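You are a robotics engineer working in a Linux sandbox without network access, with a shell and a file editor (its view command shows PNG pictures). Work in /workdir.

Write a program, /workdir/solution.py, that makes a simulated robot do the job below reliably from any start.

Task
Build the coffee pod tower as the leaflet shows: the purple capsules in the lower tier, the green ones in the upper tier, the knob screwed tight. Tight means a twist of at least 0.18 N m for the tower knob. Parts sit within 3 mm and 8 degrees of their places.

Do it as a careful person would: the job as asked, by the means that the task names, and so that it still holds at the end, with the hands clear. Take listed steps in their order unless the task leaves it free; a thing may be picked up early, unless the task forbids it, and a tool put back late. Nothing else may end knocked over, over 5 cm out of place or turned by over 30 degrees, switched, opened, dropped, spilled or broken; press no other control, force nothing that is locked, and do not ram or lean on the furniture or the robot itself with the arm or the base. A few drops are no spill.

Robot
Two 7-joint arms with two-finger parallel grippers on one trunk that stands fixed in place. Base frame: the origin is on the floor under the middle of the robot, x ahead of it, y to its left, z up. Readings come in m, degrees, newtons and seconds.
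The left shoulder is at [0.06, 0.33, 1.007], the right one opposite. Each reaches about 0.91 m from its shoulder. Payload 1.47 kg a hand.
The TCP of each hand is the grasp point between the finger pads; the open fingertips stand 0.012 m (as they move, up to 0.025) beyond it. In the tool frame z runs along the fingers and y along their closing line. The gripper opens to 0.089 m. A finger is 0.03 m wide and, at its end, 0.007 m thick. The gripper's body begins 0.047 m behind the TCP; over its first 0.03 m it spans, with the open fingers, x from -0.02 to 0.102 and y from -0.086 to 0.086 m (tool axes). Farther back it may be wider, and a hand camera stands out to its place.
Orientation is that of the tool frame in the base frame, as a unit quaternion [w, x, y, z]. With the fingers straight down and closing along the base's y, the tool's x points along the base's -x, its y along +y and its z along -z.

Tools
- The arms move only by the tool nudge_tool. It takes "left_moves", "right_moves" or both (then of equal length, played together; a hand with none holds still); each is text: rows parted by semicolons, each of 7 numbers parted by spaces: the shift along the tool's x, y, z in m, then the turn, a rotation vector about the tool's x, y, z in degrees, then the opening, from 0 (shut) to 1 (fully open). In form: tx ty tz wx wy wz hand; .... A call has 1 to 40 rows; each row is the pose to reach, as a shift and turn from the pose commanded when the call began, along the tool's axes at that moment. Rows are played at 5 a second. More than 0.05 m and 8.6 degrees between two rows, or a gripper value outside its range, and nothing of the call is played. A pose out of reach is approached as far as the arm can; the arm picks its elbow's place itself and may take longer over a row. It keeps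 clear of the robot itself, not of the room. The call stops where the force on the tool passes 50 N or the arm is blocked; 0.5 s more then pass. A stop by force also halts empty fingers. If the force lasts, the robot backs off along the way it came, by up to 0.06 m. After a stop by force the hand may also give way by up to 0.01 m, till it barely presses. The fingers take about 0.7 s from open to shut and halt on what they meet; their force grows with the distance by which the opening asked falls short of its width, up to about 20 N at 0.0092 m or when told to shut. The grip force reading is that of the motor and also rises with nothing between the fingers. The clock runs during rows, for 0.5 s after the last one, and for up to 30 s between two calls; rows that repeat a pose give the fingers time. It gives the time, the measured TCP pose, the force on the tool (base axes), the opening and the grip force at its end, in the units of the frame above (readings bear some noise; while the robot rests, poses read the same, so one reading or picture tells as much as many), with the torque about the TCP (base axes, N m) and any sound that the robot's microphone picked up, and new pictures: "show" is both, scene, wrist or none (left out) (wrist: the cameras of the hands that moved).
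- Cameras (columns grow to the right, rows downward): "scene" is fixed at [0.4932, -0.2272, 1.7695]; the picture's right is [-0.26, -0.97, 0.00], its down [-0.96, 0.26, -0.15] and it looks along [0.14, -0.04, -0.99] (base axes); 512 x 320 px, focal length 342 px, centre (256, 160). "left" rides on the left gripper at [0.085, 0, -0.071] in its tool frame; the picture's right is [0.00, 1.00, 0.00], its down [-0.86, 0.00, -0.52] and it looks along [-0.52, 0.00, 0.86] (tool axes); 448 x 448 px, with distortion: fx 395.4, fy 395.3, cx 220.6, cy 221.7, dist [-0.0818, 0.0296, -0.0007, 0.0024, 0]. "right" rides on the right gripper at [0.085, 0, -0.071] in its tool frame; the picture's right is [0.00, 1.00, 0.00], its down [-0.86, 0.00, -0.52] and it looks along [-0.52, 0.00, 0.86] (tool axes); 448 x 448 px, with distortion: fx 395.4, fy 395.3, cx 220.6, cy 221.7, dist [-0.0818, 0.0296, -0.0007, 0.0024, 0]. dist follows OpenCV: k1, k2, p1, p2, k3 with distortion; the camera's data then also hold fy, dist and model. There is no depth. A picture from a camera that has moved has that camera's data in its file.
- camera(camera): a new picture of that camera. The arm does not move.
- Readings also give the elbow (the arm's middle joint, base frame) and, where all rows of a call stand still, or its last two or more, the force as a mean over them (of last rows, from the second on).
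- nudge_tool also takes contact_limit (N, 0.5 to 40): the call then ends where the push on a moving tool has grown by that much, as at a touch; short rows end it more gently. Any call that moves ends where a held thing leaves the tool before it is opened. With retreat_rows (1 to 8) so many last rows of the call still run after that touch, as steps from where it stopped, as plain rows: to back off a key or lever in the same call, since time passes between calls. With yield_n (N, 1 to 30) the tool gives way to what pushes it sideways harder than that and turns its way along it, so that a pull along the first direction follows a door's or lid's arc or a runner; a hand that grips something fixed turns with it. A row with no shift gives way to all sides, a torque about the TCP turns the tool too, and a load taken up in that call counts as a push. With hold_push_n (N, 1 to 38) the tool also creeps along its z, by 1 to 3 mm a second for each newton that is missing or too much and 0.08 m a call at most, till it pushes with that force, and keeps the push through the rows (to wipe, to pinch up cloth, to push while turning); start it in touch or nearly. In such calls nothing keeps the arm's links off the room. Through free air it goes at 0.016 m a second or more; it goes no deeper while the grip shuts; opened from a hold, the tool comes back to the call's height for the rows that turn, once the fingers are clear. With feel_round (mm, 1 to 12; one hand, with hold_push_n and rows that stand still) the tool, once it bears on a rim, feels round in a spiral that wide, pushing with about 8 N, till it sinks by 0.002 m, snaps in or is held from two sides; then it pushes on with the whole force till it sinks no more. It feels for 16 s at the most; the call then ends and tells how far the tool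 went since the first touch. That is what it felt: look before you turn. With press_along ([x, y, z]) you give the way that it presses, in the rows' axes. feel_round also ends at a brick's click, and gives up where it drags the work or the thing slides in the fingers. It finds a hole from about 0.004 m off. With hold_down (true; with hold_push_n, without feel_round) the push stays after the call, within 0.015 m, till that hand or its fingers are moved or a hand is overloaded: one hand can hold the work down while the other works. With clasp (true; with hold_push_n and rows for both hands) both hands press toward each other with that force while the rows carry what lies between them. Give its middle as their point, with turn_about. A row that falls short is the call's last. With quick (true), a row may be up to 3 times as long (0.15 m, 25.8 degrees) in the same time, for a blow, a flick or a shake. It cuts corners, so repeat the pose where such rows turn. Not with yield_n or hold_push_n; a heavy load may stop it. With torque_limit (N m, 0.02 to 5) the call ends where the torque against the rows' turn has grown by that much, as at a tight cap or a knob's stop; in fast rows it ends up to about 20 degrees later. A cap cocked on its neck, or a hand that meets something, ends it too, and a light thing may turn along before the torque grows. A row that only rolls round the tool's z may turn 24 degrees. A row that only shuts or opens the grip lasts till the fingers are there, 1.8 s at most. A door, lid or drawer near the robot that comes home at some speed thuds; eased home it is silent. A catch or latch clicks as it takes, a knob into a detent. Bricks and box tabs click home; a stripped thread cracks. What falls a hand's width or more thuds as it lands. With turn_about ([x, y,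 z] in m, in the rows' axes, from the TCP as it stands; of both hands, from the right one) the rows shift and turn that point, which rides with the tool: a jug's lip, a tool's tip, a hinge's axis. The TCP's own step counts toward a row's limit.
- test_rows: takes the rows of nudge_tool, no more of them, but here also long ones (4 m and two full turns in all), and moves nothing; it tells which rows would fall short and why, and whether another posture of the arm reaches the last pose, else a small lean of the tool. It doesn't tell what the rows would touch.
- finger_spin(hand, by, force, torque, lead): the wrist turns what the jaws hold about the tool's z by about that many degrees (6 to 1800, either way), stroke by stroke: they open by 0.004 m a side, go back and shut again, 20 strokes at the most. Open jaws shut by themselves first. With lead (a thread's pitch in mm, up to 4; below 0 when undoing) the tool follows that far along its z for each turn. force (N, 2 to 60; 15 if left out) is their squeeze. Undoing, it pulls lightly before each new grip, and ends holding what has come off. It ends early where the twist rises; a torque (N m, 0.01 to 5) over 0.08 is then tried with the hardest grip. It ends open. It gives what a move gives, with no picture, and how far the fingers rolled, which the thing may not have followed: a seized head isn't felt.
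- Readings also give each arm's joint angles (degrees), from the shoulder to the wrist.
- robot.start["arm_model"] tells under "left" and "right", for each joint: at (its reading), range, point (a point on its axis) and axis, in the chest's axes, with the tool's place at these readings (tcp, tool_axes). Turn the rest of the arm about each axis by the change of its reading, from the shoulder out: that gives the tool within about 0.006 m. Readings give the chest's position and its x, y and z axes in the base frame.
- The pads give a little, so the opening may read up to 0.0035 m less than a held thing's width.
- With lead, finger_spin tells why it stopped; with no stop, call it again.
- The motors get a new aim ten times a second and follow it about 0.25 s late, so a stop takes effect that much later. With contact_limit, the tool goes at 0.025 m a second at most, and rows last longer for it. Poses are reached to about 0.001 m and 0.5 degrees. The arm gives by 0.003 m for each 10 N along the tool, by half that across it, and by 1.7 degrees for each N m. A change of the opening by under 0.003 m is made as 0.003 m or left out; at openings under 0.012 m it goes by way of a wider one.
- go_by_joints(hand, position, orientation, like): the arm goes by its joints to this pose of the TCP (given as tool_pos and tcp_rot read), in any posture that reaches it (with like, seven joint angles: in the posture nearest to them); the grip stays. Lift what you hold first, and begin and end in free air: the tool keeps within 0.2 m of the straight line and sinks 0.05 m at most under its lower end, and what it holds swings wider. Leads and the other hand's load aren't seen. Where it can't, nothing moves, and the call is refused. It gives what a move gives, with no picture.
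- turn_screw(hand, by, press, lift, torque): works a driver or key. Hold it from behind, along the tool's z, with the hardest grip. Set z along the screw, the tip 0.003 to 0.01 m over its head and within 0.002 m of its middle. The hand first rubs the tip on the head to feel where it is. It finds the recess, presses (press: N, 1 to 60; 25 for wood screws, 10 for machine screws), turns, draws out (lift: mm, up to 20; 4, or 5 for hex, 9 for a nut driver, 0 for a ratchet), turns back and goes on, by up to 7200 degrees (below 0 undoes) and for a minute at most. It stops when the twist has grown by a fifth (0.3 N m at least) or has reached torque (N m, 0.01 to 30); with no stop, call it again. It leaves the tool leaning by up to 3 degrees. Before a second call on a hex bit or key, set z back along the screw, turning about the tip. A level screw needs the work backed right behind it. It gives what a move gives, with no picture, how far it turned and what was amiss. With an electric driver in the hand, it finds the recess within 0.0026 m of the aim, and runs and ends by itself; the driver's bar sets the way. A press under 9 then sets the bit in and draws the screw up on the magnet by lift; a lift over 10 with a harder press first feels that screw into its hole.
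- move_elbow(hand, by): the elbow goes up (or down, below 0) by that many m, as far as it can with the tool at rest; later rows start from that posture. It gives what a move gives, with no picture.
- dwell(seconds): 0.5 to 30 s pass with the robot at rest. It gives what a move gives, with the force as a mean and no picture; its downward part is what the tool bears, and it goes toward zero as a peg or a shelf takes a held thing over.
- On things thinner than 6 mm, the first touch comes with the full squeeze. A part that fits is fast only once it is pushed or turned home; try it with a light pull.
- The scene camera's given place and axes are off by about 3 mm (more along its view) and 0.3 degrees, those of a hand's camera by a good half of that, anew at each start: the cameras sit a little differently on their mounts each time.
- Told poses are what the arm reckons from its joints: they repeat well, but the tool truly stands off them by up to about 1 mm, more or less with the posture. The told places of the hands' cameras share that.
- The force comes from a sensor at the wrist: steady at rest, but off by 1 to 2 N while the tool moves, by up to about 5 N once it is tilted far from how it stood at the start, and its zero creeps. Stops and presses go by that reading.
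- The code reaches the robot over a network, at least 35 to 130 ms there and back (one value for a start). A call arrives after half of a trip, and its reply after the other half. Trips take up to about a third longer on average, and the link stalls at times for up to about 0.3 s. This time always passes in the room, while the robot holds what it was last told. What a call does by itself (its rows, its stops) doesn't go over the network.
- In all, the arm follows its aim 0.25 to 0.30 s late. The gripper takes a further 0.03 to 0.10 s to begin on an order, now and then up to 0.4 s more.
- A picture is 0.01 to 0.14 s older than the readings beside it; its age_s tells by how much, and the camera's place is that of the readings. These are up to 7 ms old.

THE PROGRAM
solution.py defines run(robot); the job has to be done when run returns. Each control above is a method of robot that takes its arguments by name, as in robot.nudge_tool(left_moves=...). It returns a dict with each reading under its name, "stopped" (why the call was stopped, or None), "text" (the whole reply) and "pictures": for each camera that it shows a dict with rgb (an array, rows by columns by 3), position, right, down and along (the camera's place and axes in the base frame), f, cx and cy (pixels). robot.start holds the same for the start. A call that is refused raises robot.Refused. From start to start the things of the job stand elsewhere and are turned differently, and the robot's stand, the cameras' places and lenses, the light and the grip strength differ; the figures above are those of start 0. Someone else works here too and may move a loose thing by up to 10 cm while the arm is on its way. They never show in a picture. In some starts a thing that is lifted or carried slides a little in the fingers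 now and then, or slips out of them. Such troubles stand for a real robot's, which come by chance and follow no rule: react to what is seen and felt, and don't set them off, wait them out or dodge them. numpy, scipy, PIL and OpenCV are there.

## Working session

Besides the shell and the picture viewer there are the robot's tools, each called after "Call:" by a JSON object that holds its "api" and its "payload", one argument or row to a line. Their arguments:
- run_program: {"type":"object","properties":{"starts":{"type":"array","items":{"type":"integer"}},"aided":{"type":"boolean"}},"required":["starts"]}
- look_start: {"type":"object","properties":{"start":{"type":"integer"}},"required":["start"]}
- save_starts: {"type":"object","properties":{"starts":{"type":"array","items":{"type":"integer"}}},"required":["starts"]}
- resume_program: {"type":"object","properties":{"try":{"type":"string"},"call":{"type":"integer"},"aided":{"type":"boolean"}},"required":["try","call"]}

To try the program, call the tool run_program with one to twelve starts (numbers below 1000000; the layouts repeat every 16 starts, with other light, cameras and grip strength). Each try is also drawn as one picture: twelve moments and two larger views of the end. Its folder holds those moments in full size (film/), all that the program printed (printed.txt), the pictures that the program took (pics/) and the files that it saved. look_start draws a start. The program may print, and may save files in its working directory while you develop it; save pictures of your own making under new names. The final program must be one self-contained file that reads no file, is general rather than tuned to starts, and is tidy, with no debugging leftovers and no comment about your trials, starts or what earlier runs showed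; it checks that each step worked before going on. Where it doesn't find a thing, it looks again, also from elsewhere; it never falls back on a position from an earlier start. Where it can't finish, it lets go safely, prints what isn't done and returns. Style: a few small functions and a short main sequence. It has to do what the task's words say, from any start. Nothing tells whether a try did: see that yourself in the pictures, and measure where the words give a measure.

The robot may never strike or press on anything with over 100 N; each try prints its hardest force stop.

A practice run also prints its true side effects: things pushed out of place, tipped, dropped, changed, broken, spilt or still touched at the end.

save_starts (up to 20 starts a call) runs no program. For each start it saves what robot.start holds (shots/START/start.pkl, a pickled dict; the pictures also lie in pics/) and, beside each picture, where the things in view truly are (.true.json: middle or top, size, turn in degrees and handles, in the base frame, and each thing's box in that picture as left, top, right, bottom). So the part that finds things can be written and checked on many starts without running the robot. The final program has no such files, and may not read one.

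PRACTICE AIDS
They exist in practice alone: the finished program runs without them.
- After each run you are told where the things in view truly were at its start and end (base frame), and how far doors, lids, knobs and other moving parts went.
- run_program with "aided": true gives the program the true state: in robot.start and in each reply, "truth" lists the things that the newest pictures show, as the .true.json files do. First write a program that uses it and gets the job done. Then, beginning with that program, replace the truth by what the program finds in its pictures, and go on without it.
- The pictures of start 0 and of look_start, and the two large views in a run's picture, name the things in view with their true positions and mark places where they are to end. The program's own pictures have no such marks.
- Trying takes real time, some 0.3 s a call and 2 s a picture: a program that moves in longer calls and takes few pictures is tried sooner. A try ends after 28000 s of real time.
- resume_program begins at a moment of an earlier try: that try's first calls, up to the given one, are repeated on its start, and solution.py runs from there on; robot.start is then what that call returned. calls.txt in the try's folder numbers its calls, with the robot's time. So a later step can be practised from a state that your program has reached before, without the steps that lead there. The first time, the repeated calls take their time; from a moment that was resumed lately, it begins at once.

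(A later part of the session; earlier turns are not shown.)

Call:
{"api": "run_program", "payload": {
  "starts": [400,401,402,403,404,405,406,407,408,409,410,411]
}}

```text
start 400: the program ran to its end; ended at 758 s after 399 calls; force stops 0; side effects: none; picture: runs/037_start400/film.png
truly, at the start (base frame, m): pod tower base middle [0.72, -0.282, 0.799], turned -94.0 degrees; pod tier middle [0.796, -0.11, 0.755], turned 0.0 degrees; purple coffee capsule middle [0.491, -0.078, 0.762], turned 42.0 degrees; purple coffee capsule middle [0.623, -0.044, 0.762], turned -92.0 degrees; purple coffee capsule middle [0.535, -0.287, 0.762], turned -79.0 degrees; purple coffee capsule middle [0.512, -0.507, 0.762], turned 110.0 degrees; pod tier middle [0.79, -0.462, 0.755], turned -99.0 degrees; green coffee capsule middle [0.482, -0.431, 0.762], turned -173.0 degrees; green coffee capsule middle [0.459, -0.185, 0.762], turned -18.0 degrees; green coffee capsule middle [0.64, -0.46, 0.762], turned 140.0 degrees; green coffee capsule middle [0.593, -0.13, 0.762], turned 164.0 degrees; spacer sleeve middle [0.607, -0.211, 0.756], turned -52.0 degrees; tower knob middle [0.6, -0.358, 0.755], turned 150.0 degrees; label middle [0.661, 0.065, 0.815], turned -90.0 degrees; label feeder middle [0.696, 0.065, 0.777], turned -90.0 degrees; mailer right inner wall middle [0.603, 0.182, 0.741], turned to 0.0 degrees (shut 90.0, open 0.0)
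truly, at the end (base frame, m): pod tower base middle [0.718, -0.282, 0.798], turned -95.0 degrees; pod tier middle [0.719, -0.282, 0.769], turned -5.0 degrees; purple coffee capsule middle [0.751, -0.322, 0.779], turned 58.0 degrees; purple coffee capsule middle [0.684, -0.241, 0.779], turned -170.0 degrees; purple coffee capsule middle [0.758, -0.248, 0.779], turned -86.0 degrees; purple coffee capsule middle [0.678, -0.315, 0.779], turned 102.0 degrees; pod tier middle [0.718, -0.282, 0.831], turned -95.0 degrees; green coffee capsule middle [0.758, -0.249, 0.841], turned -151.0 degrees; green coffee capsule middle [0.751, -0.322, 0.841], turned 44.0 degrees; green coffee capsule middle [0.684, -0.242, 0.841], turned 137.0 degrees; green coffee capsule middle [0.679, -0.316, 0.841], turned 160.0 degrees; spacer sleeve middle [0.718, -0.282, 0.8], turned -95.0 degrees; tower knob middle [0.718, -0.282, 0.867], turned -149.0 degrees; mailer right outer wall middle [0.603, 0.257, 0.741], turned to 0.0 degrees (shut 90.0, open 0.0); mailer right wall top middle [0.603, 0.219, 0.741], turned to 0.0 degrees (shut 90.0, open 0.0)
truly, parts that move: mailer right inner wall turns from 90 (shut) to 0 (open) degrees: 0 at the start, 0 to 0 on the way, 0 at the end; mailer right outer wall turns from 90 (shut) to 0 (open) degrees: 0 at the start, 0 to 0 on the way, 0 at the end; mailer right wall top turns from 90 (shut) to 0 (open) degrees: 0 at the start, 0 to 0 on the way, 0 at the end; mailer front wall turns from 90 (shut) to 0 (open) degrees: 0 at the start, 0 to 0 on the way, 0 at the end; mailer right front ear turns from 90 (shut) to 0 (open) degrees: -0 at the start, -0 to -0 on the way, -0 at the end
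Held up: the purple capsule is no longer where it was.
The tower is built and its knob is tight.

start 401: the program ran to its end; ended at 1179 s after 592 calls; force stops 0; side effects: none; picture: runs/037_start401/film.png
truly, at the start (base frame, m): pod tower base middle [0.65, -0.24, 0.799], turned 175.0 degrees; pod tier middle [0.674, -0.06, 0.755], turned -58.0 degrees; purple coffee capsule middle [0.468, -0.229, 0.762], turned 16.0 degrees; purple coffee capsule middle [0.526, -0.34, 0.762], turned -60.0 degrees; purple coffee capsule middle [0.444, -0.025, 0.762], turned -89.0 degrees; purple coffee capsule middle [0.399, -0.468, 0.762], turned 34.0 degrees; pod tier middle [0.692, -0.457, 0.755], turned 88.0 degrees; green coffee capsule middle [0.363, -0.376, 0.762], turned 44.0 degrees; green coffee capsule middle [0.426, 0.072, 0.762], turned 8.0 degrees; green coffee capsule middle [0.5, -0.435, 0.762], turned 22.0 degrees; green coffee capsule middle [0.376, -0.283, 0.762], turned 89.0 degrees; spacer sleeve middle [0.408, -0.202, 0.756], turned 77.0 degrees; tower knob middle [0.444, -0.336, 0.755], turned 152.0 degrees; label middle [0.56, 0.115, 0.815], turned -90.0 degrees; label feeder middle [0.596, 0.115, 0.777], turned -90.0 degrees; mailer right inner wall middle [0.503, 0.232, 0.741], turned to 0.0 degrees (shut 90.0, open 0.0)
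truly, at the end (base frame, m): pod tower base middle [0.651, -0.237, 0.798], turned 166.0 degrees; pod tier middle [0.651, -0.238, 0.769], turned -103.0 degrees; purple coffee capsule middle [0.623, -0.192, 0.779], turned 2.0 degrees; purple coffee capsule middle [0.696, -0.209, 0.779], turned -73.0 degrees; purple coffee capsule middle [0.605, -0.265, 0.779], turned -57.0 degrees; purple coffee capsule middle [0.679, -0.283, 0.779], turned 59.0 degrees; pod tier middle [0.651, -0.237, 0.831], turned 76.0 degrees; green coffee capsule middle [0.606, -0.263, 0.841], turned -52.0 degrees; green coffee capsule middle [0.677, -0.282, 0.841], turned -84.0 degrees; green coffee capsule middle [0.696, -0.211, 0.841], turned -159.0 degrees; green coffee capsule middle [0.624, -0.193, 0.841], turned 166.0 degrees; spacer sleeve middle [0.651, -0.237, 0.8], turned 76.0 degrees; tower knob middle [0.651, -0.237, 0.867], turned -146.0 degrees; mailer front wall middle [0.402, 0.445, 0.741], turned to 0.0 degrees (shut 90.0, open 0.0); mailer right front ear middle [0.403, 0.315, 0.741], turned to -0.0 degrees (shut 90.0, open 0.0); mailer middle [0.503, 0.445, 0.741], turned -90.0 degrees
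truly, parts that move: mailer right inner wall turns from 90 (shut) to 0 (open) degrees: 0 at the start, 0 to 0 on the way, 0 at the end; mailer front wall turns from 90 (shut) to 0 (open) degrees: 0 at the start, 0 to 0 on the way, 0 at the end; mailer right front ear turns from 90 (shut) to 0 (open) degrees: -0 at the start, -0 to -0 on the way, -0 at the end
Held up: stopped in row 10 (right hand): the held thing left the tool; the commanded pose is now the measured one.
Held up: not all parts have stayed in their places.
Held up: neither hand can take the green capsule.
Held up: neither hand can take the knob.
The tower is built and its knob is tight.

start 402: the program ran to its end; ended at 780 s after 422 calls; force stops 0; side effects: none; picture: runs/037_start402/film.png
truly, at the start (base frame, m): pod tower base middle [0.553, -0.211, 0.799], turned 92.0 degrees; pod tier middle [0.535, -0.053, 0.755], turned 76.0 degrees; purple coffee capsule middle [0.392, -0.01, 0.762], turned -68.0 degrees; purple coffee capsule middle [0.426, -0.312, 0.762], turned -33.0 degrees; purple coffee capsule middle [0.329, 0.084, 0.762], turned -149.0 degrees; purple coffee capsule middle [0.369, -0.42, 0.762], turned -105.0 degrees; pod tier middle [0.617, -0.4, 0.755], turned -156.0 degrees; green coffee capsule middle [0.439, -0.222, 0.762], turned 47.0 degrees; green coffee capsule middle [0.391, -0.094, 0.762], turned -110.0 degrees; green coffee capsule middle [0.663, -0.207, 0.762], turned -46.0 degrees; green coffee capsule middle [0.331, -0.201, 0.762], turned -59.0 degrees; spacer sleeve middle [0.647, -0.12, 0.756], turned -96.0 degrees; tower knob middle [0.47, -0.446, 0.755], turned 6.0 degrees; label middle [0.511, 0.115, 0.815], turned -90.0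 degrees; label feeder middle [0.546, 0.115, 0.777], turned -90.0 degrees; mailer right inner wall middle [0.453, 0.232, 0.741], turned to 0.0 degrees (shut 90.0, open 0.0)
truly, at the end (base frame, m): pod tower base middle [0.553, -0.211, 0.798], turned 65.0 degrees; pod tier middle [0.553, -0.211, 0.769], turned 65.0 degrees; purple coffee capsule middle [0.504, -0.228, 0.779], turned -96.0 degrees; purple coffee capsule middle [0.536, -0.161, 0.779], turned -17.0 degrees; purple coffee capsule middle [0.603, -0.192, 0.779], turned 157.0 degrees; purple coffee capsule middle [0.571, -0.259, 0.779], turned -140.0 degrees; pod tier middle [0.553, -0.211, 0.831], turned 155.0 degrees; green coffee capsule middle [0.536, -0.161, 0.841], turned 17.0 degrees; green coffee capsule middle [0.504, -0.228, 0.841], turned -84.0 degrees; green coffee capsule middle [0.603, -0.192, 0.841], turned -52.0 degrees; green coffee capsule middle [0.571, -0.26, 0.841], turned -147.0 degrees; spacer sleeve middle [0.553, -0.211, 0.8], turned -115.0 degrees; tower knob middle [0.553, -0.211, 0.867], turned -147.0 degrees; mailer front wall middle [0.352, 0.445, 0.741], turned to 0.0 degrees (shut 90.0, open 0.0); mailer middle [0.453, 0.445, 0.741], turned -90.0 degrees; mailer right front ear middle [0.353, 0.315, 0.741], turned to -0.0 degrees (shut 90.0, open 0.0)
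truly, parts that move: mailer right inner wall turns from 90 (shut) to 0 (open) degrees: 0 at the start, 0 to 0 on the way, 0 at the end; mailer front wall turns from 90 (shut) to 0 (open) degrees: 0 at the start, 0 to 0 on the way, 0 at the end; mailer right front ear turns from 90 (shut) to 0 (open) degrees: -0 at the start, -0 to -0 on the way, -0 at the end
Held up: the purple capsule is no longer where it was.
The tower is built and its knob is tight.

start 403: the program ran to its end; ended at 665 s after 362 calls; force stops 0; side effects: none; picture: runs/037_start403/film.png
truly, at the start (base frame, m): pod tower base middle [0.705, -0.193, 0.799], turned -87.0 degrees; pod tier middle [0.712, -0.027, 0.755], turned -95.0 degrees; purple coffee capsule middle [0.514, 0.076, 0.762], turned -22.0 degrees; purple coffee capsule middle [0.439, -0.123, 0.762], turned -26.0 degrees; purple coffee capsule middle [0.566, -0.094, 0.762], turned 64.0 degrees; purple coffee capsule middle [0.399, -0.316, 0.762], turned -40.0 degrees; pod tier middle [0.689, -0.373, 0.755], turned -91.0 degrees; green coffee capsule middle [0.432, -0.43, 0.762], turned 40.0 degrees; green coffee capsule middle [0.416, 0.055, 0.762], turned -56.0 degrees; green coffee capsule middle [0.544, -0.182, 0.762], turned -154.0 degrees; green coffee capsule middle [0.44, -0.032, 0.762], turned -64.0 degrees; spacer sleeve middle [0.537, -0.422, 0.756], turned 73.0 degrees; tower knob middle [0.486, -0.345, 0.755], turned 37.0 degrees; label middle [0.611, 0.165, 0.815], turned -90.0 degrees; label feeder middle [0.646, 0.165, 0.777], turned -90.0 degrees; mailer right inner wall middle [0.553, 0.282, 0.741], turned to 0.0 degrees (shut 90.0, open 0.0)
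truly, at the end (base frame, m): pod tower base middle [0.701, -0.192, 0.798], turned -88.0 degrees; pod tier middle [0.701, -0.192, 0.769], turned -88.0 degrees; purple coffee capsule middle [0.74, -0.227, 0.779], turned 38.0 degrees; purple coffee capsule middle [0.663, -0.157, 0.779], turned -42.0 degrees; purple coffee capsule middle [0.736, -0.153, 0.779], turned 61.0 degrees; purple coffee capsule middle [0.667, -0.23, 0.779], turned -115.0 degrees; pod tier middle [0.702, -0.192, 0.831], turned -87.0 degrees; green coffee capsule middle [0.667, -0.23, 0.841], turned 35.0 degrees; green coffee capsule middle [0.74, -0.227, 0.841], turned -65.0 degrees; green coffee capsule middle [0.737, -0.154, 0.841], turned -168.0 degrees; green coffee capsule middle [0.663, -0.157, 0.841], turned -65.0 degrees; tower knob middle [0.701, -0.192, 0.867], turned -55.0 degrees; mailer right front ear middle [0.453, 0.365, 0.741], turned to -0.0 degrees (shut 90.0, open 0.0); mailer front wall middle [0.452, 0.495, 0.741], turned to 0.0 degrees (shut 90.0, open 0.0); mailer right outer wall middle [0.553, 0.357, 0.741], turned to 0.0 degrees (shut 90.0, open 0.0); mailer middle [0.553, 0.495, 0.741], turned -90.0 degrees
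truly, parts that move: mailer right inner wall turns from 90 (shut) to 0 (open) degrees: 0 at the start, 0 to 0 on the way, 0 at the end; mailer right front ear turns from 90 (shut) to 0 (open) degrees: -0 at the start, -0 to -0 on the way, -0 at the end; mailer front wall turns from 90 (shut) to 0 (open) degrees: 0 at the start, 0 to 0 on the way, 0 at the end; mailer right outer wall turns from 90 (shut) to 0 (open) degrees: 0 at the start, 0 to 0 on the way, 0 at the end
The tower is built and its knob is tight.

start 404: the program ran to its end; ended at 858 s after 467 calls; force stops 0; side effects: none; picture: runs/037_start404/film.png
truly, at the start (base frame, m): pod tower base middle [0.693, -0.181, 0.799], turned 11.0 degrees; pod tier middle [0.609, 0.006, 0.755], turned 6.0 degrees; purple coffee capsule middle [0.481, 0.105, 0.762], turned -90.0 degrees; purple coffee capsule middle [0.482, -0.296, 0.762], turned 75.0 degrees; purple coffee capsule middle [0.454, -0.191, 0.762], turned 56.0 degrees; purple coffee capsule middle [0.514, -0.409, 0.762], turned 14.0 degrees; pod tier middle [0.662, -0.364, 0.755], turned -114.0 degrees; green coffee capsule middle [0.345, -0.239, 0.762], turned -102.0 degrees; green coffee capsule middle [0.372, 0.063, 0.762], turned 120.0 degrees; green coffee capsule middle [0.358, -0.128, 0.762], turned -122.0 degrees; green coffee capsule middle [0.37, -0.385, 0.762], turned 70.0 degrees; spacer sleeve middle [0.453, -0.388, 0.756], turned -90.0 degrees; tower knob middle [0.423, -0.042, 0.755], turned -39.0 degrees; label middle [0.56, 0.165, 0.815], turned -90.0 degrees
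truly, at the end (base frame, m): pod tower base middle [0.693, -0.181, 0.798], turned 10.0 degrees; pod tier middle [0.693, -0.181, 0.831], turned 11.0 degrees; purple coffee capsule middle [0.722, -0.137, 0.779], turned -88.0 degrees; purple coffee capsule middle [0.664, -0.224, 0.779], turned 74.0 degrees; purple coffee capsule middle [0.652, -0.152, 0.779], turned 54.0 degrees; pod tier middle [0.694, -0.181, 0.769], turned -79.0 degrees; green coffee capsule middle [0.649, -0.152, 0.841], turned 10.0 degrees; green coffee capsule middle [0.737, -0.21, 0.841], turned 23.0 degrees; green coffee capsule middle [0.722, -0.139, 0.841], turned 122.0 degrees; green coffee capsule middle [0.665, -0.224, 0.841], turned 115.0 degrees; tower knob middle [0.693, -0.181, 0.867], turned -116.0 degrees; mailer right front ear middle [0.403, 0.365, 0.741], turned to -0.0 degrees (shut 90.0, open 0.0); mailer right outer wall middle [0.503, 0.357, 0.741], turned to 0.0 degrees (shut 90.0, open 0.0); mailer right wall top middle [0.503, 0.319, 0.741], turned to 0.0 degrees (shut 90.0, open 0.0); mailer right inner wall middle [0.503, 0.282, 0.741], turned to 0.0 degrees (shut 90.0, open 0.0); mailer right back ear middle [0.603, 0.365, 0.741], turned to 0.0 degrees (shut 90.0, open 0.0)
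truly, parts that move: mailer right front ear turns from 90 (shut) to 0 (open) degrees: -0 at the start, -0 to -0 on the way, -0 at the end; mailer right outer wall turns from 90 (shut) to 0 (open) degrees: 0 at the start, 0 to 0 on the way, 0 at the end; mailer right wall top turns from 90 (shut) to 0 (open) degrees: 0 at the start, 0 to 0 on the way, 0 at the end; mailer right inner wall turns from 90 (shut) to 0 (open) degrees: 0 at the start, 0 to 0 on the way, 0 at the end; mailer front wall turns from 90 (shut) to 0 (open) degrees: 0 at the start, 0 to 0 on the way, 0 at the end; mailer right back ear turns from 90 (shut) to 0 (open) degrees: 0 at the start, 0 to 0 on the way, 0 at the end
Held up: the fingers missed the knob.
The tower is built and its knob is tight.

start 405: the program ran to its end; ended at 761 s after 432 calls; force stops 0; side effects: none; picture: runs/037_start405/film.png
truly, at the start (base frame, m): pod tower base middle [0.542, -0.203, 0.799], turned -103.0 degrees; pod tier middle [0.593, -0.007, 0.755], turned -117.0 degrees; purple coffee capsule middle [0.351, 0.033, 0.762], turned -90.0 degrees; purple coffee capsule middle [0.4, -0.38, 0.762], turned 99.0 degrees; purple coffee capsule middle [0.35, -0.093, 0.762], turned 87.0 degrees; purple coffee capsule middle [0.321, -0.405, 0.762], turned 96.0 degrees; pod tier middle [0.601, -0.379, 0.755], turned 104.0 degrees; green coffee capsule middle [0.433, -0.056, 0.762], turned 18.0 degrees; green coffee capsule middle [0.368, 0.133, 0.762], turned 73.0 degrees; green coffee capsule middle [0.374, -0.257, 0.762], turned 90.0 degrees; green coffee capsule middle [0.379, -0.178, 0.762], turned 117.0 degrees; spacer sleeve middle [0.319, -0.244, 0.756], turned -113.0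 degrees; tower knob middle [0.654, -0.197, 0.755], turned 144.0 degrees; label middle [0.51, 0.165, 0.815], turned -90.0 degrees; label feeder middle [0.546, 0.165, 0.777], turned -90.0 degrees
truly, at the end (base frame, m): pod tower base middle [0.543, -0.203, 0.798], turned -109.0 degrees; pod tier middle [0.543, -0.203, 0.831], turned -109.0 degrees; purple coffee capsule middle [0.566, -0.251, 0.779], turned -51.0 degrees; purple coffee capsule middle [0.52, -0.156, 0.779], turned -164.0 degrees; purple coffee capsule middle [0.591, -0.181, 0.779], turned 63.0 degrees; purple coffee capsule middle [0.496, -0.226, 0.779], turned -81.0 degrees; pod tier middle [0.543, -0.203, 0.769], turned 70.0 degrees; green coffee capsule middle [0.565, -0.25, 0.841], turned -11.0 degrees; green coffee capsule middle [0.591, -0.181, 0.841], turned 66.0 degrees; green coffee capsule middle [0.496, -0.226, 0.841], turned 81.0 degrees; green coffee capsule middle [0.521, -0.156, 0.841], turned 131.0 degrees; spacer sleeve middle [0.543, -0.203, 0.8], turned -110.0 degrees; tower knob middle [0.543, -0.203, 0.867], turned -151.0 degrees; mailer right front ear middle [0.353, 0.365, 0.741], turned to -0.0 degrees (shut 90.0, open 0.0); mailer right outer wall middle [0.453, 0.357, 0.741], turned to 0.0 degrees (shut 90.0, open 0.0); mailer front wall middle [0.352, 0.495, 0.741], turned to 0.0 degrees (shut 90.0, open 0.0)
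truly, parts that move: mailer right outer wall turns from 90 (shut) to 0 (open) degrees: 0 at the start, 0 to 0 on the way, 0 at the end; mailer right front ear turns from 90 (shut) to 0 (open) degrees: -0 at the start, -0 to -0 on the way, -0 at the end; mailer front wall turns from 90 (shut) to 0 (open) degrees: 0 at the start, 0 to 0 on the way, 0 at the end; mailer right inner wall turns from 90 (shut) to 0 (open) degrees: 0 at the start, 0 to 0 on the way, 0 at the end
Held up: stopped in row 5 (right hand): the held thing left the tool; the commanded pose is now the measured one.
The tower is built and its knob is tight.

start 406: the program ran to its end; ended at 806 s after 439 calls; force stops 0; side effects: none; picture: runs/037_start406/film.png
truly, at the start (base frame, m): pod tower base middle [0.721, -0.188, 0.799], turned -92.0 degrees; pod tier middle [0.792, -0.03, 0.755], turned -94.0 degrees; purple coffee capsule middle [0.561, -0.067, 0.762], turned 180.0 degrees; purple coffee capsule middle [0.493, -0.255, 0.762], turned -164.0 degrees; purple coffee capsule middle [0.569, 0.071, 0.762], turned 6.0 degrees; purple coffee capsule middle [0.506, -0.342, 0.762], turned -116.0 degrees; pod tier middle [0.777, -0.341, 0.755], turned -73.0 degrees; green coffee capsule middle [0.595, -0.412, 0.762], turned 76.0 degrees; green coffee capsule middle [0.826, -0.145, 0.762], turned 169.0 degrees; green coffee capsule middle [0.59, -0.282, 0.762], turned -65.0 degrees; green coffee capsule middle [0.634, -0.054, 0.762], turned 89.0 degrees; spacer sleeve middle [0.792, 0.117, 0.756], turned -44.0 degrees; tower knob middle [0.481, -0.097, 0.755], turned 63.0 degrees
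truly, at the end (base frame, m): pod tower base middle [0.721, -0.188, 0.798], turned -92.0 degrees; pod tier middle [0.721, -0.188, 0.831], turned -91.0 degrees; purple coffee capsule middle [0.686, -0.148, 0.779], turned -179.0 degrees; purple coffee capsule middle [0.683, -0.224, 0.779], turned -175.0 degrees; purple coffee capsule middle [0.759, -0.152, 0.779], turned 41.0 degrees; purple coffee capsule middle [0.757, -0.226, 0.779], turned -170.0 degrees; pod tier middle [0.721, -0.188, 0.769], turned -2.0 degrees; green coffee capsule middle [0.757, -0.225, 0.841], turned 100.0 degrees; green coffee capsule middle [0.759, -0.151, 0.841], turned -138.0 degrees; green coffee capsule middle [0.684, -0.223, 0.841], turned -3.0 degrees; green coffee capsule middle [0.685, -0.15, 0.841], turned 87.0 degrees; spacer sleeve middle [0.721, -0.188, 0.8], turned -2.0 degrees; tower knob middle [0.721, -0.188, 0.867], turned -132.0 degrees; mailer right front ear middle [0.503, 0.365, 0.741], turned to -0.0 degrees (shut 90.0, open 0.0); mailer front wall middle [0.502, 0.495, 0.741], turned to 0.0 degrees (shut 90.0, open 0.0); mailer right outer wall middle [0.603, 0.357, 0.741], turned to 0.0 degrees (shut 90.0, open 0.0)
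truly, parts that move: mailer right front ear turns from 90 (shut) to 0 (open) degrees: -0 at the start, -0 to -0 on the way, -0 at the end; mailer front wall turns from 90 (shut) to 0 (open) degrees: 0 at the start, 0 to 0 on the way, 0 at the end; mailer right outer wall turns from 90 (shut) to 0 (open) degrees: 0 at the start, 0 to 0 on the way, 0 at the end; mailer right inner wall turns from 90 (shut) to 0 (open) degrees: 0 at the start, 0 to 0 on the way, 0 at the end
Held up: the purple capsule is no longer where it was.
The tower is built and its knob is tight.

start 407: the program ran to its end; ended at 662 s after 354 calls; force stops 0; side effects: none; picture: runs/037_start407/film.png
truly, at the start (base frame, m): pod tower base middle [0.628, -0.295, 0.799], turned 86.0 degrees; pod tier middle [0.616, -0.09, 0.755], turned -85.0 degrees; purple coffee capsule middle [0.392, -0.164, 0.762], turned 114.0 degrees; purple coffee capsule middle [0.368, -0.259, 0.762], turned 7.0 degrees; purple coffee capsule middle [0.345, -0.498, 0.762], turned -90.0 degrees; purple coffee capsule middle [0.385, -0.41, 0.762], turned -121.0 degrees; pod tier middle [0.634, -0.437, 0.755], turned -86.0 degrees; green coffee capsule middle [0.463, -0.288, 0.762], turned -175.0 degrees; green coffee capsule middle [0.49, -0.134, 0.762], turned 15.0 degrees; green coffee capsule middle [0.485, -0.534, 0.762], turned 52.0 degrees; green coffee capsule middle [0.376, -0.007, 0.762], turned 90.0 degrees; spacer sleeve middle [0.529, -0.299, 0.756], turned -96.0 degrees; tower knob middle [0.631, -0.539, 0.755], turned -23.0 degrees; label middle [0.511, 0.065, 0.815], turned -90.0 degrees; label feeder middle [0.546, 0.065, 0.777], turned -90.0 degrees; mailer right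 inner wall middle [0.453, 0.182, 0.741], turned to 0.0 degrees (shut 90.0, open 0.0)
truly, at the end (base frame, m): pod tower base middle [0.628, -0.295, 0.798], turned 85.0 degrees; pod tier middle [0.628, -0.295, 0.831], turned -94.0 degrees; purple coffee capsule middle [0.59, -0.329, 0.779], turned 114.0 degrees; purple coffee capsule middle [0.669, -0.261, 0.779], turned 42.0 degrees; purple coffee capsule middle [0.663, -0.334, 0.779], turned 1.0 degrees; pod tier middle [0.628, -0.295, 0.769], turned -94.0 degrees; green coffee capsule middle [0.667, -0.261, 0.841], turned -178.0 degrees; green coffee capsule middle [0.592, -0.256, 0.841], turned 0.0 degrees; green coffee capsule middle [0.588, -0.329, 0.841], turned 42.0 degrees; green coffee capsule middle [0.661, -0.335, 0.841], turned 84.0 degrees; tower knob middle [0.628, -0.295, 0.867], turned 131.0 degrees; mailer front wall middle [0.352, 0.395, 0.741], turned to 0.0 degrees (shut 90.0, open 0.0); mailer middle [0.453, 0.395, 0.741], turned -90.0 degrees; mailer back wall middle [0.554, 0.395, 0.741], turned to -0.0 degrees (shut 90.0, open 0.0); mailer right front ear middle [0.353, 0.265, 0.741], turned to -0.0 degrees (shut 90.0, open 0.0); mailer right outer wall middle [0.453, 0.257, 0.741], turned to 0.0 degrees (shut 90.0, open 0.0)
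truly, parts that move: mailer right inner wall turns from 90 (shut) to 0 (open) degrees: 0 at the start, 0 to 0 on the way, 0 at the end; mailer front wall turns from 90 (shut) to 0 (open) degrees: 0 at the start, 0 to 0 on the way, 0 at the end; mailer right outer wall turns from 90 (shut) to 0 (open) degrees: 0 at the start, 0 to 0 on the way, 0 at the end; mailer right front ear turns from 90 (shut) to 0 (open) degrees: -0 at the start, -0 to -0 on the way, -0 at the end; mailer back wall turns from 90 (shut) to 0 (open) degrees: -0 at the start, -0 to -0 on the way, -0 at the end
The tower is built and its knob is tight.

start 408: the program ran to its end; ended at 737 s after 390 calls; force stops 0; side effects: none; picture: runs/037_start408/film.png
truly, at the start (base frame, m): pod tower base middle [0.615, -0.2, 0.799], turned 110.0 degrees; pod tier middle [0.612, -0.02, 0.755], turned -2.0 degrees; purple coffee capsule middle [0.419, 0.109, 0.762], turned 139.0 degrees; purple coffee capsule middle [0.323, -0.263, 0.762], turned -8.0 degrees; purple coffee capsule middle [0.445, -0.046, 0.762], turned 103.0 degrees; purple coffee capsule middle [0.476, -0.316, 0.762], turned -92.0 degrees; pod tier middle [0.646, -0.365, 0.755], turned 81.0 degrees; green coffee capsule middle [0.504, -0.421, 0.762], turned -138.0 degrees; green coffee capsule middle [0.319, -0.096, 0.762], turned -41.0 degrees; green coffee capsule middle [0.4, -0.363, 0.762], turned -100.0 degrees; green coffee capsule middle [0.321, -0.361, 0.762], turned 144.0 degrees; spacer sleeve middle [0.476, -0.147, 0.756], turned 91.0 degrees; tower knob middle [0.405, -0.182, 0.755], turned 90.0 degrees; label middle [0.511, 0.165, 0.815], turned -90.0 degrees; label feeder middle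 [0.546, 0.165, 0.777], turned -90.0 degrees
truly, at the end (base frame, m): pod tower base middle [0.615, -0.202, 0.798], turned 104.0 degrees; pod tier middle [0.615, -0.202, 0.831], turned 14.0 degrees; purple coffee capsule middle [0.642, -0.157, 0.779], turned -167.0 degrees; purple coffee capsule middle [0.66, -0.229, 0.779], turned -68.0 degrees; purple coffee capsule middle [0.588, -0.246, 0.779], turned 156.0 degrees; purple coffee capsule middle [0.571, -0.174, 0.779], turned -97.0 degrees; pod tier middle [0.615, -0.201, 0.769], turned 104.0 degrees; green coffee capsule middle [0.641, -0.157, 0.841], turned -149.0 degrees; green coffee capsule middle [0.588, -0.245, 0.841], turned -1.0 degrees; green coffee capsule middle [0.57, -0.175, 0.841], turned -119.0 degrees; green coffee capsule middle [0.659, -0.228, 0.841], turned 92.0 degrees; spacer sleeve middle [0.614, -0.202, 0.8], turned 103.0 degrees; tower knob middle [0.615, -0.202, 0.867], turned -130.0 degrees; mailer right front ear middle [0.353, 0.365, 0.741], turned to -0.0 degrees (shut 90.0, open 0.0); mailer right outer wall middle [0.453, 0.357, 0.741], turned to 0.0 degrees (shut 90.0, open 0.0); mailer front wall middle [0.352, 0.495, 0.741], turned to 0.0 degrees (shut 90.0, open 0.0)
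truly, parts that move: mailer right outer wall turns from 90 (shut) to 0 (open) degrees: 0 at the start, 0 to 0 on the way, 0 at the end; mailer right wall top turns from 90 (shut) to 0 (open) degrees: 0 at the start, 0 to 0 on the way, 0 at the end; mailer right front ear turns from 90 (shut) to 0 (open) degrees: -0 at the start, -0 to -0 on the way, -0 at the end; mailer front wall turns from 90 (shut) to 0 (open) degrees: 0 at the start, 0 to 0 on the way, 0 at the end; mailer right inner wall turns from 90 (shut) to 0 (open) degrees: 0 at the start, 0 to 0 on the way, 0 at the end
Held up: the fingers missed the spacer.
The tower is built and its knob is tight.

start 409: the program ran to its end; ended at 624 s after 339 calls; force stops 0; side effects: none; picture: runs/037_start409/film.png
truly, at the start (base frame, m): pod tower base middle [0.644, -0.184, 0.799], turned -90.0 degrees; pod tier middle [0.68, -0.017, 0.755], turned 44.0 degrees; purple coffee capsule middle [0.434, -0.038, 0.762], turned -73.0 degrees; purple coffee capsule middle [0.469, -0.341, 0.762], turned -136.0 degrees; purple coffee capsule middle [0.62, -0.306, 0.762], turned -96.0 degrees; purple coffee capsule middle [0.793, -0.182, 0.762], turned -1.0 degrees; pod tier middle [0.736, -0.368, 0.755], turned -102.0 degrees; green coffee capsule middle [0.428, -0.257, 0.762], turned -95.0 degrees; green coffee capsule middle [0.524, 0.069, 0.762], turned 28.0 degrees; green coffee capsule middle [0.589, -0.39, 0.762], turned 160.0 degrees; green coffee capsule middle [0.51, -0.189, 0.762], turned -13.0 degrees; spacer sleeve middle [0.411, 0.037, 0.756], turned 173.0 degrees; tower knob middle [0.506, -0.119, 0.755], turned -103.0 degrees; label middle [0.611, 0.165, 0.815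], turned -90.0 degrees; label feeder middle [0.646, 0.165, 0.777], turned -90.0 degrees
truly, at the end (base frame, m): pod tower base middle [0.643, -0.184, 0.798], turned -97.0 degrees; pod tier middle [0.643, -0.184, 0.769], turned -6.0 degrees; purple coffee capsule middle [0.677, -0.224, 0.779], turned -15.0 degrees; purple coffee capsule middle [0.683, -0.151, 0.779], turned -105.0 degrees; purple coffee capsule middle [0.61, -0.144, 0.779], turned -27.0 degrees; pod tier middle [0.643, -0.184, 0.831], turned -95.0 degrees; green coffee capsule middle [0.676, -0.223, 0.841], turned -125.0 degrees; green coffee capsule middle [0.682, -0.151, 0.841], turned 36.0 degrees; green coffee capsule middle [0.603, -0.217, 0.841], turned 156.0 degrees; green coffee capsule middle [0.609, -0.143, 0.841], turned -17.0 degrees; spacer sleeve middle [0.643, -0.183, 0.8], turned 173.0 degrees; tower knob middle [0.643, -0.184, 0.867], turned -147.0 degrees; mailer right front ear middle [0.453, 0.365, 0.741], turned to -0.0 degrees (shut 90.0, open 0.0); mailer front wall middle [0.452, 0.495, 0.741], turned to 0.0 degrees (shut 90.0, open 0.0); mailer right outer wall middle [0.553, 0.357, 0.741], turned to 0.0 degrees (shut 90.0, open 0.0); mailer middle [0.553, 0.495, 0.741], turned -90.0 degrees
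truly, parts that move: mailer right front ear turns from 90 (shut) to 0 (open) degrees: -0 at the start, -0 to -0 on the way, -0 at the end; mailer front wall turns from 90 (shut) to 0 (open) degrees: 0 at the start, 0 to 0 on the way, 0 at the end; mailer right outer wall turns from 90 (shut) to 0 (open) degrees: 0 at the start, 0 to 0 on the way, 0 at the end; mailer right inner wall turns from 90 (shut) to 0 (open) degrees: 0 at the start, 0 to 0 on the way, 0 at the end
The tower is built and its knob is tight.

start 410: the program ran to its end; ended at 751 s after 419 calls; force stops 0; side effects: none; picture: runs/037_start410/film.png
truly, at the start (base frame, m): pod tower base middle [0.529, -0.21, 0.799], turned 9.0 degrees; pod tier middle [0.679, -0.039, 0.755], turned -168.0 degrees; purple coffee capsule middle [0.545, -0.031, 0.762], turned -27.0 degrees; purple coffee capsule middle [0.53, -0.345, 0.762], turned -43.0 degrees; purple coffee capsule middle [0.439, -0.019, 0.762], turned -169.0 degrees; purple coffee capsule middle [0.396, -0.464, 0.762], turned -130.0 degrees; pod tier middle [0.673, -0.428, 0.755], turned 46.0 degrees; green coffee capsule middle [0.385, -0.302, 0.762], turned -52.0 degrees; green coffee capsule middle [0.408, -0.15, 0.762], turned -86.0 degrees; green coffee capsule middle [0.476, -0.438, 0.762], turned -6.0 degrees; green coffee capsule middle [0.442, 0.061, 0.762], turned 131.0 degrees; spacer sleeve middle [0.375, 0.051, 0.756], turned -83.0 degrees; tower knob middle [0.458, -0.319, 0.755], turned -94.0 degrees; label middle [0.561, 0.115, 0.815], turned -90.0 degrees
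truly, at the end (base frame, m): pod tower base middle [0.527, -0.211, 0.798], turned 11.0 degrees; pod tier middle [0.527, -0.211, 0.769], turned -169.0 degrees; purple coffee capsule middle [0.483, -0.182, 0.779], turned -33.0 degrees; purple coffee capsule middle [0.556, -0.167, 0.779], turned -36.0 degrees; purple coffee capsule middle [0.499, -0.254, 0.779], turned -160.0 degrees; pod tier middle [0.527, -0.21, 0.831], turned 12.0 degrees; green coffee capsule middle [0.483, -0.181, 0.841], turned -40.0 degrees; green coffee capsule middle [0.555, -0.166, 0.841], turned -134.0 degrees; green coffee capsule middle [0.498, -0.254, 0.841], turned 7.0 degrees; green coffee capsule middle [0.57, -0.238, 0.841], turned 129.0 degrees; spacer sleeve middle [0.527, -0.211, 0.8], turned -79.0 degrees; tower knob middle [0.527, -0.211, 0.867], turned -122.0 degrees; mailer right outer wall middle [0.503, 0.307, 0.741], turned to 0.0 degrees (shut 90.0, open 0.0); mailer right wall top middle [0.503, 0.269, 0.741], turned to 0.0 degrees (shut 90.0, open 0.0); mailer right inner wall middle [0.503, 0.232, 0.741], turned to 0.0 degrees (shut 90.0, open 0.0); mailer right back ear middle [0.603, 0.315, 0.741], turned to 0.0 degrees (shut 90.0, open 0.0)
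truly, parts that move: mailer right outer wall turns from 90 (shut) to 0 (open) degrees: 0 at the start, 0 to 0 on the way, 0 at the end; mailer right wall top turns from 90 (shut) to 0 (open) degrees: 0 at the start, 0 to 0 on the way, 0 at the end; mailer right inner wall turns from 90 (shut) to 0 (open) degrees: 0 at the start, 0 to 0 on the way, 0 at the end; mailer front wall turns from 90 (shut) to 0 (open) degrees: 0 at the start, 0 to 0 on the way, 0 at the end; mailer right front ear turns from 90 (shut) to 0 (open) degrees: -0 at the start, -0 to -0 on the way, -0 at the end; mailer right back ear turns from 90 (shut) to 0 (open) degrees: 0 at the start, 0 to 0 on the way, 0 at the end
Held up: the purple capsule is no longer where it was.
The tower is built and its knob is tight.

start 411: the program ran to its end; ended at 636 s after 342 calls; force stops 0; side effects: none; picture: runs/037_start411/film.png
truly, at the start (base frame, m): pod tower base middle [0.622, -0.208, 0.799], turned -122.0 degrees; pod tier middle [0.636, -0.035, 0.755], turned -167.0 degrees; purple coffee capsule middle [0.424, -0.062, 0.762], turned 179.0 degrees; purple coffee capsule middle [0.783, -0.266, 0.762], turned -166.0 degrees; purple coffee capsule middle [0.508, -0.038, 0.762], turned -57.0 degrees; purple coffee capsule middle [0.411, -0.151, 0.762], turned 101.0 degrees; pod tier middle [0.731, -0.387, 0.755], turned -83.0 degrees; green coffee capsule middle [0.488, -0.163, 0.762], turned -163.0 degrees; green coffee capsule middle [0.759, -0.087, 0.762], turned -132.0 degrees; green coffee capsule middle [0.615, -0.351, 0.762], turned -84.0 degrees; green coffee capsule middle [0.455, 0.057, 0.762], turned 164.0 degrees; spacer sleeve middle [0.508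, -0.364, 0.756], turned 79.0 degrees; tower knob middle [0.444, -0.321, 0.755], turned 154.0 degrees; label middle [0.61, 0.165, 0.815], turned -90.0 degrees; label feeder middle [0.646, 0.165, 0.777], turned -90.0 degrees; mailer right inner wall middle [0.553, 0.282, 0.741], turned to 0.0 degrees (shut 90.0, open 0.0)
truly, at the end (base frame, m): pod tower base middle [0.622, -0.208, 0.798], turned -122.0 degrees; pod tier middle [0.622, -0.208, 0.769], turned 149.0 degrees; purple coffee capsule middle [0.636, -0.258, 0.779], turned -165.0 degrees; purple coffee capsule middle [0.61, -0.156, 0.779], turned -85.0 degrees; purple coffee capsule middle [0.572, -0.221, 0.779], turned -1.0 degrees; pod tier middle [0.622, -0.208, 0.831], turned -121.0 degrees; green coffee capsule middle [0.673, -0.194, 0.841], turned -116.0 degrees; green coffee capsule middle [0.572, -0.22, 0.841], turned -128.0 degrees; green coffee capsule middle [0.609, -0.156, 0.841], turned -167.0 degrees; green coffee capsule middle [0.636, -0.258, 0.841], turned 156.0 degrees; tower knob middle [0.622, -0.208, 0.867], turned -141.0 degrees; mailer right front ear middle [0.453, 0.365, 0.741], turned to -0.0 degrees (shut 90.0, open 0.0); mailer front wall middle [0.452, 0.495, 0.741], turned to 0.0 degrees (shut 90.0, open 0.0); mailer right outer wall middle [0.553, 0.357, 0.741], turned to 0.0 degrees (shut 90.0, open 0.0); mailer middle [0.553, 0.495, 0.741], turned -90.0 degrees; mailer right wall top middle [0.553, 0.319, 0.741], turned to 0.0 degrees (shut 90.0, open 0.0)
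truly, parts that move: mailer right inner wall turns from 90 (shut) to 0 (open) degrees: 0 at the start, 0 to 0 on the way, 0 at the end; mailer right front ear turns from 90 (shut) to 0 (open) degrees: -0 at the start, -0 to -0 on the way, -0 at the end; mailer front wall turns from 90 (shut) to 0 (open) degrees: 0 at the start, 0 to 0 on the way, 0 at the end; mailer right outer wall turns from 90 (shut) to 0 (open) degrees: 0 at the start, 0 to 0 on the way, 0 at the end; mailer right wall top turns from 90 (shut) to 0 (open) degrees: 0 at the start, 0 to 0 on the way, 0 at the end
The tower is built and its knob is tight.
```

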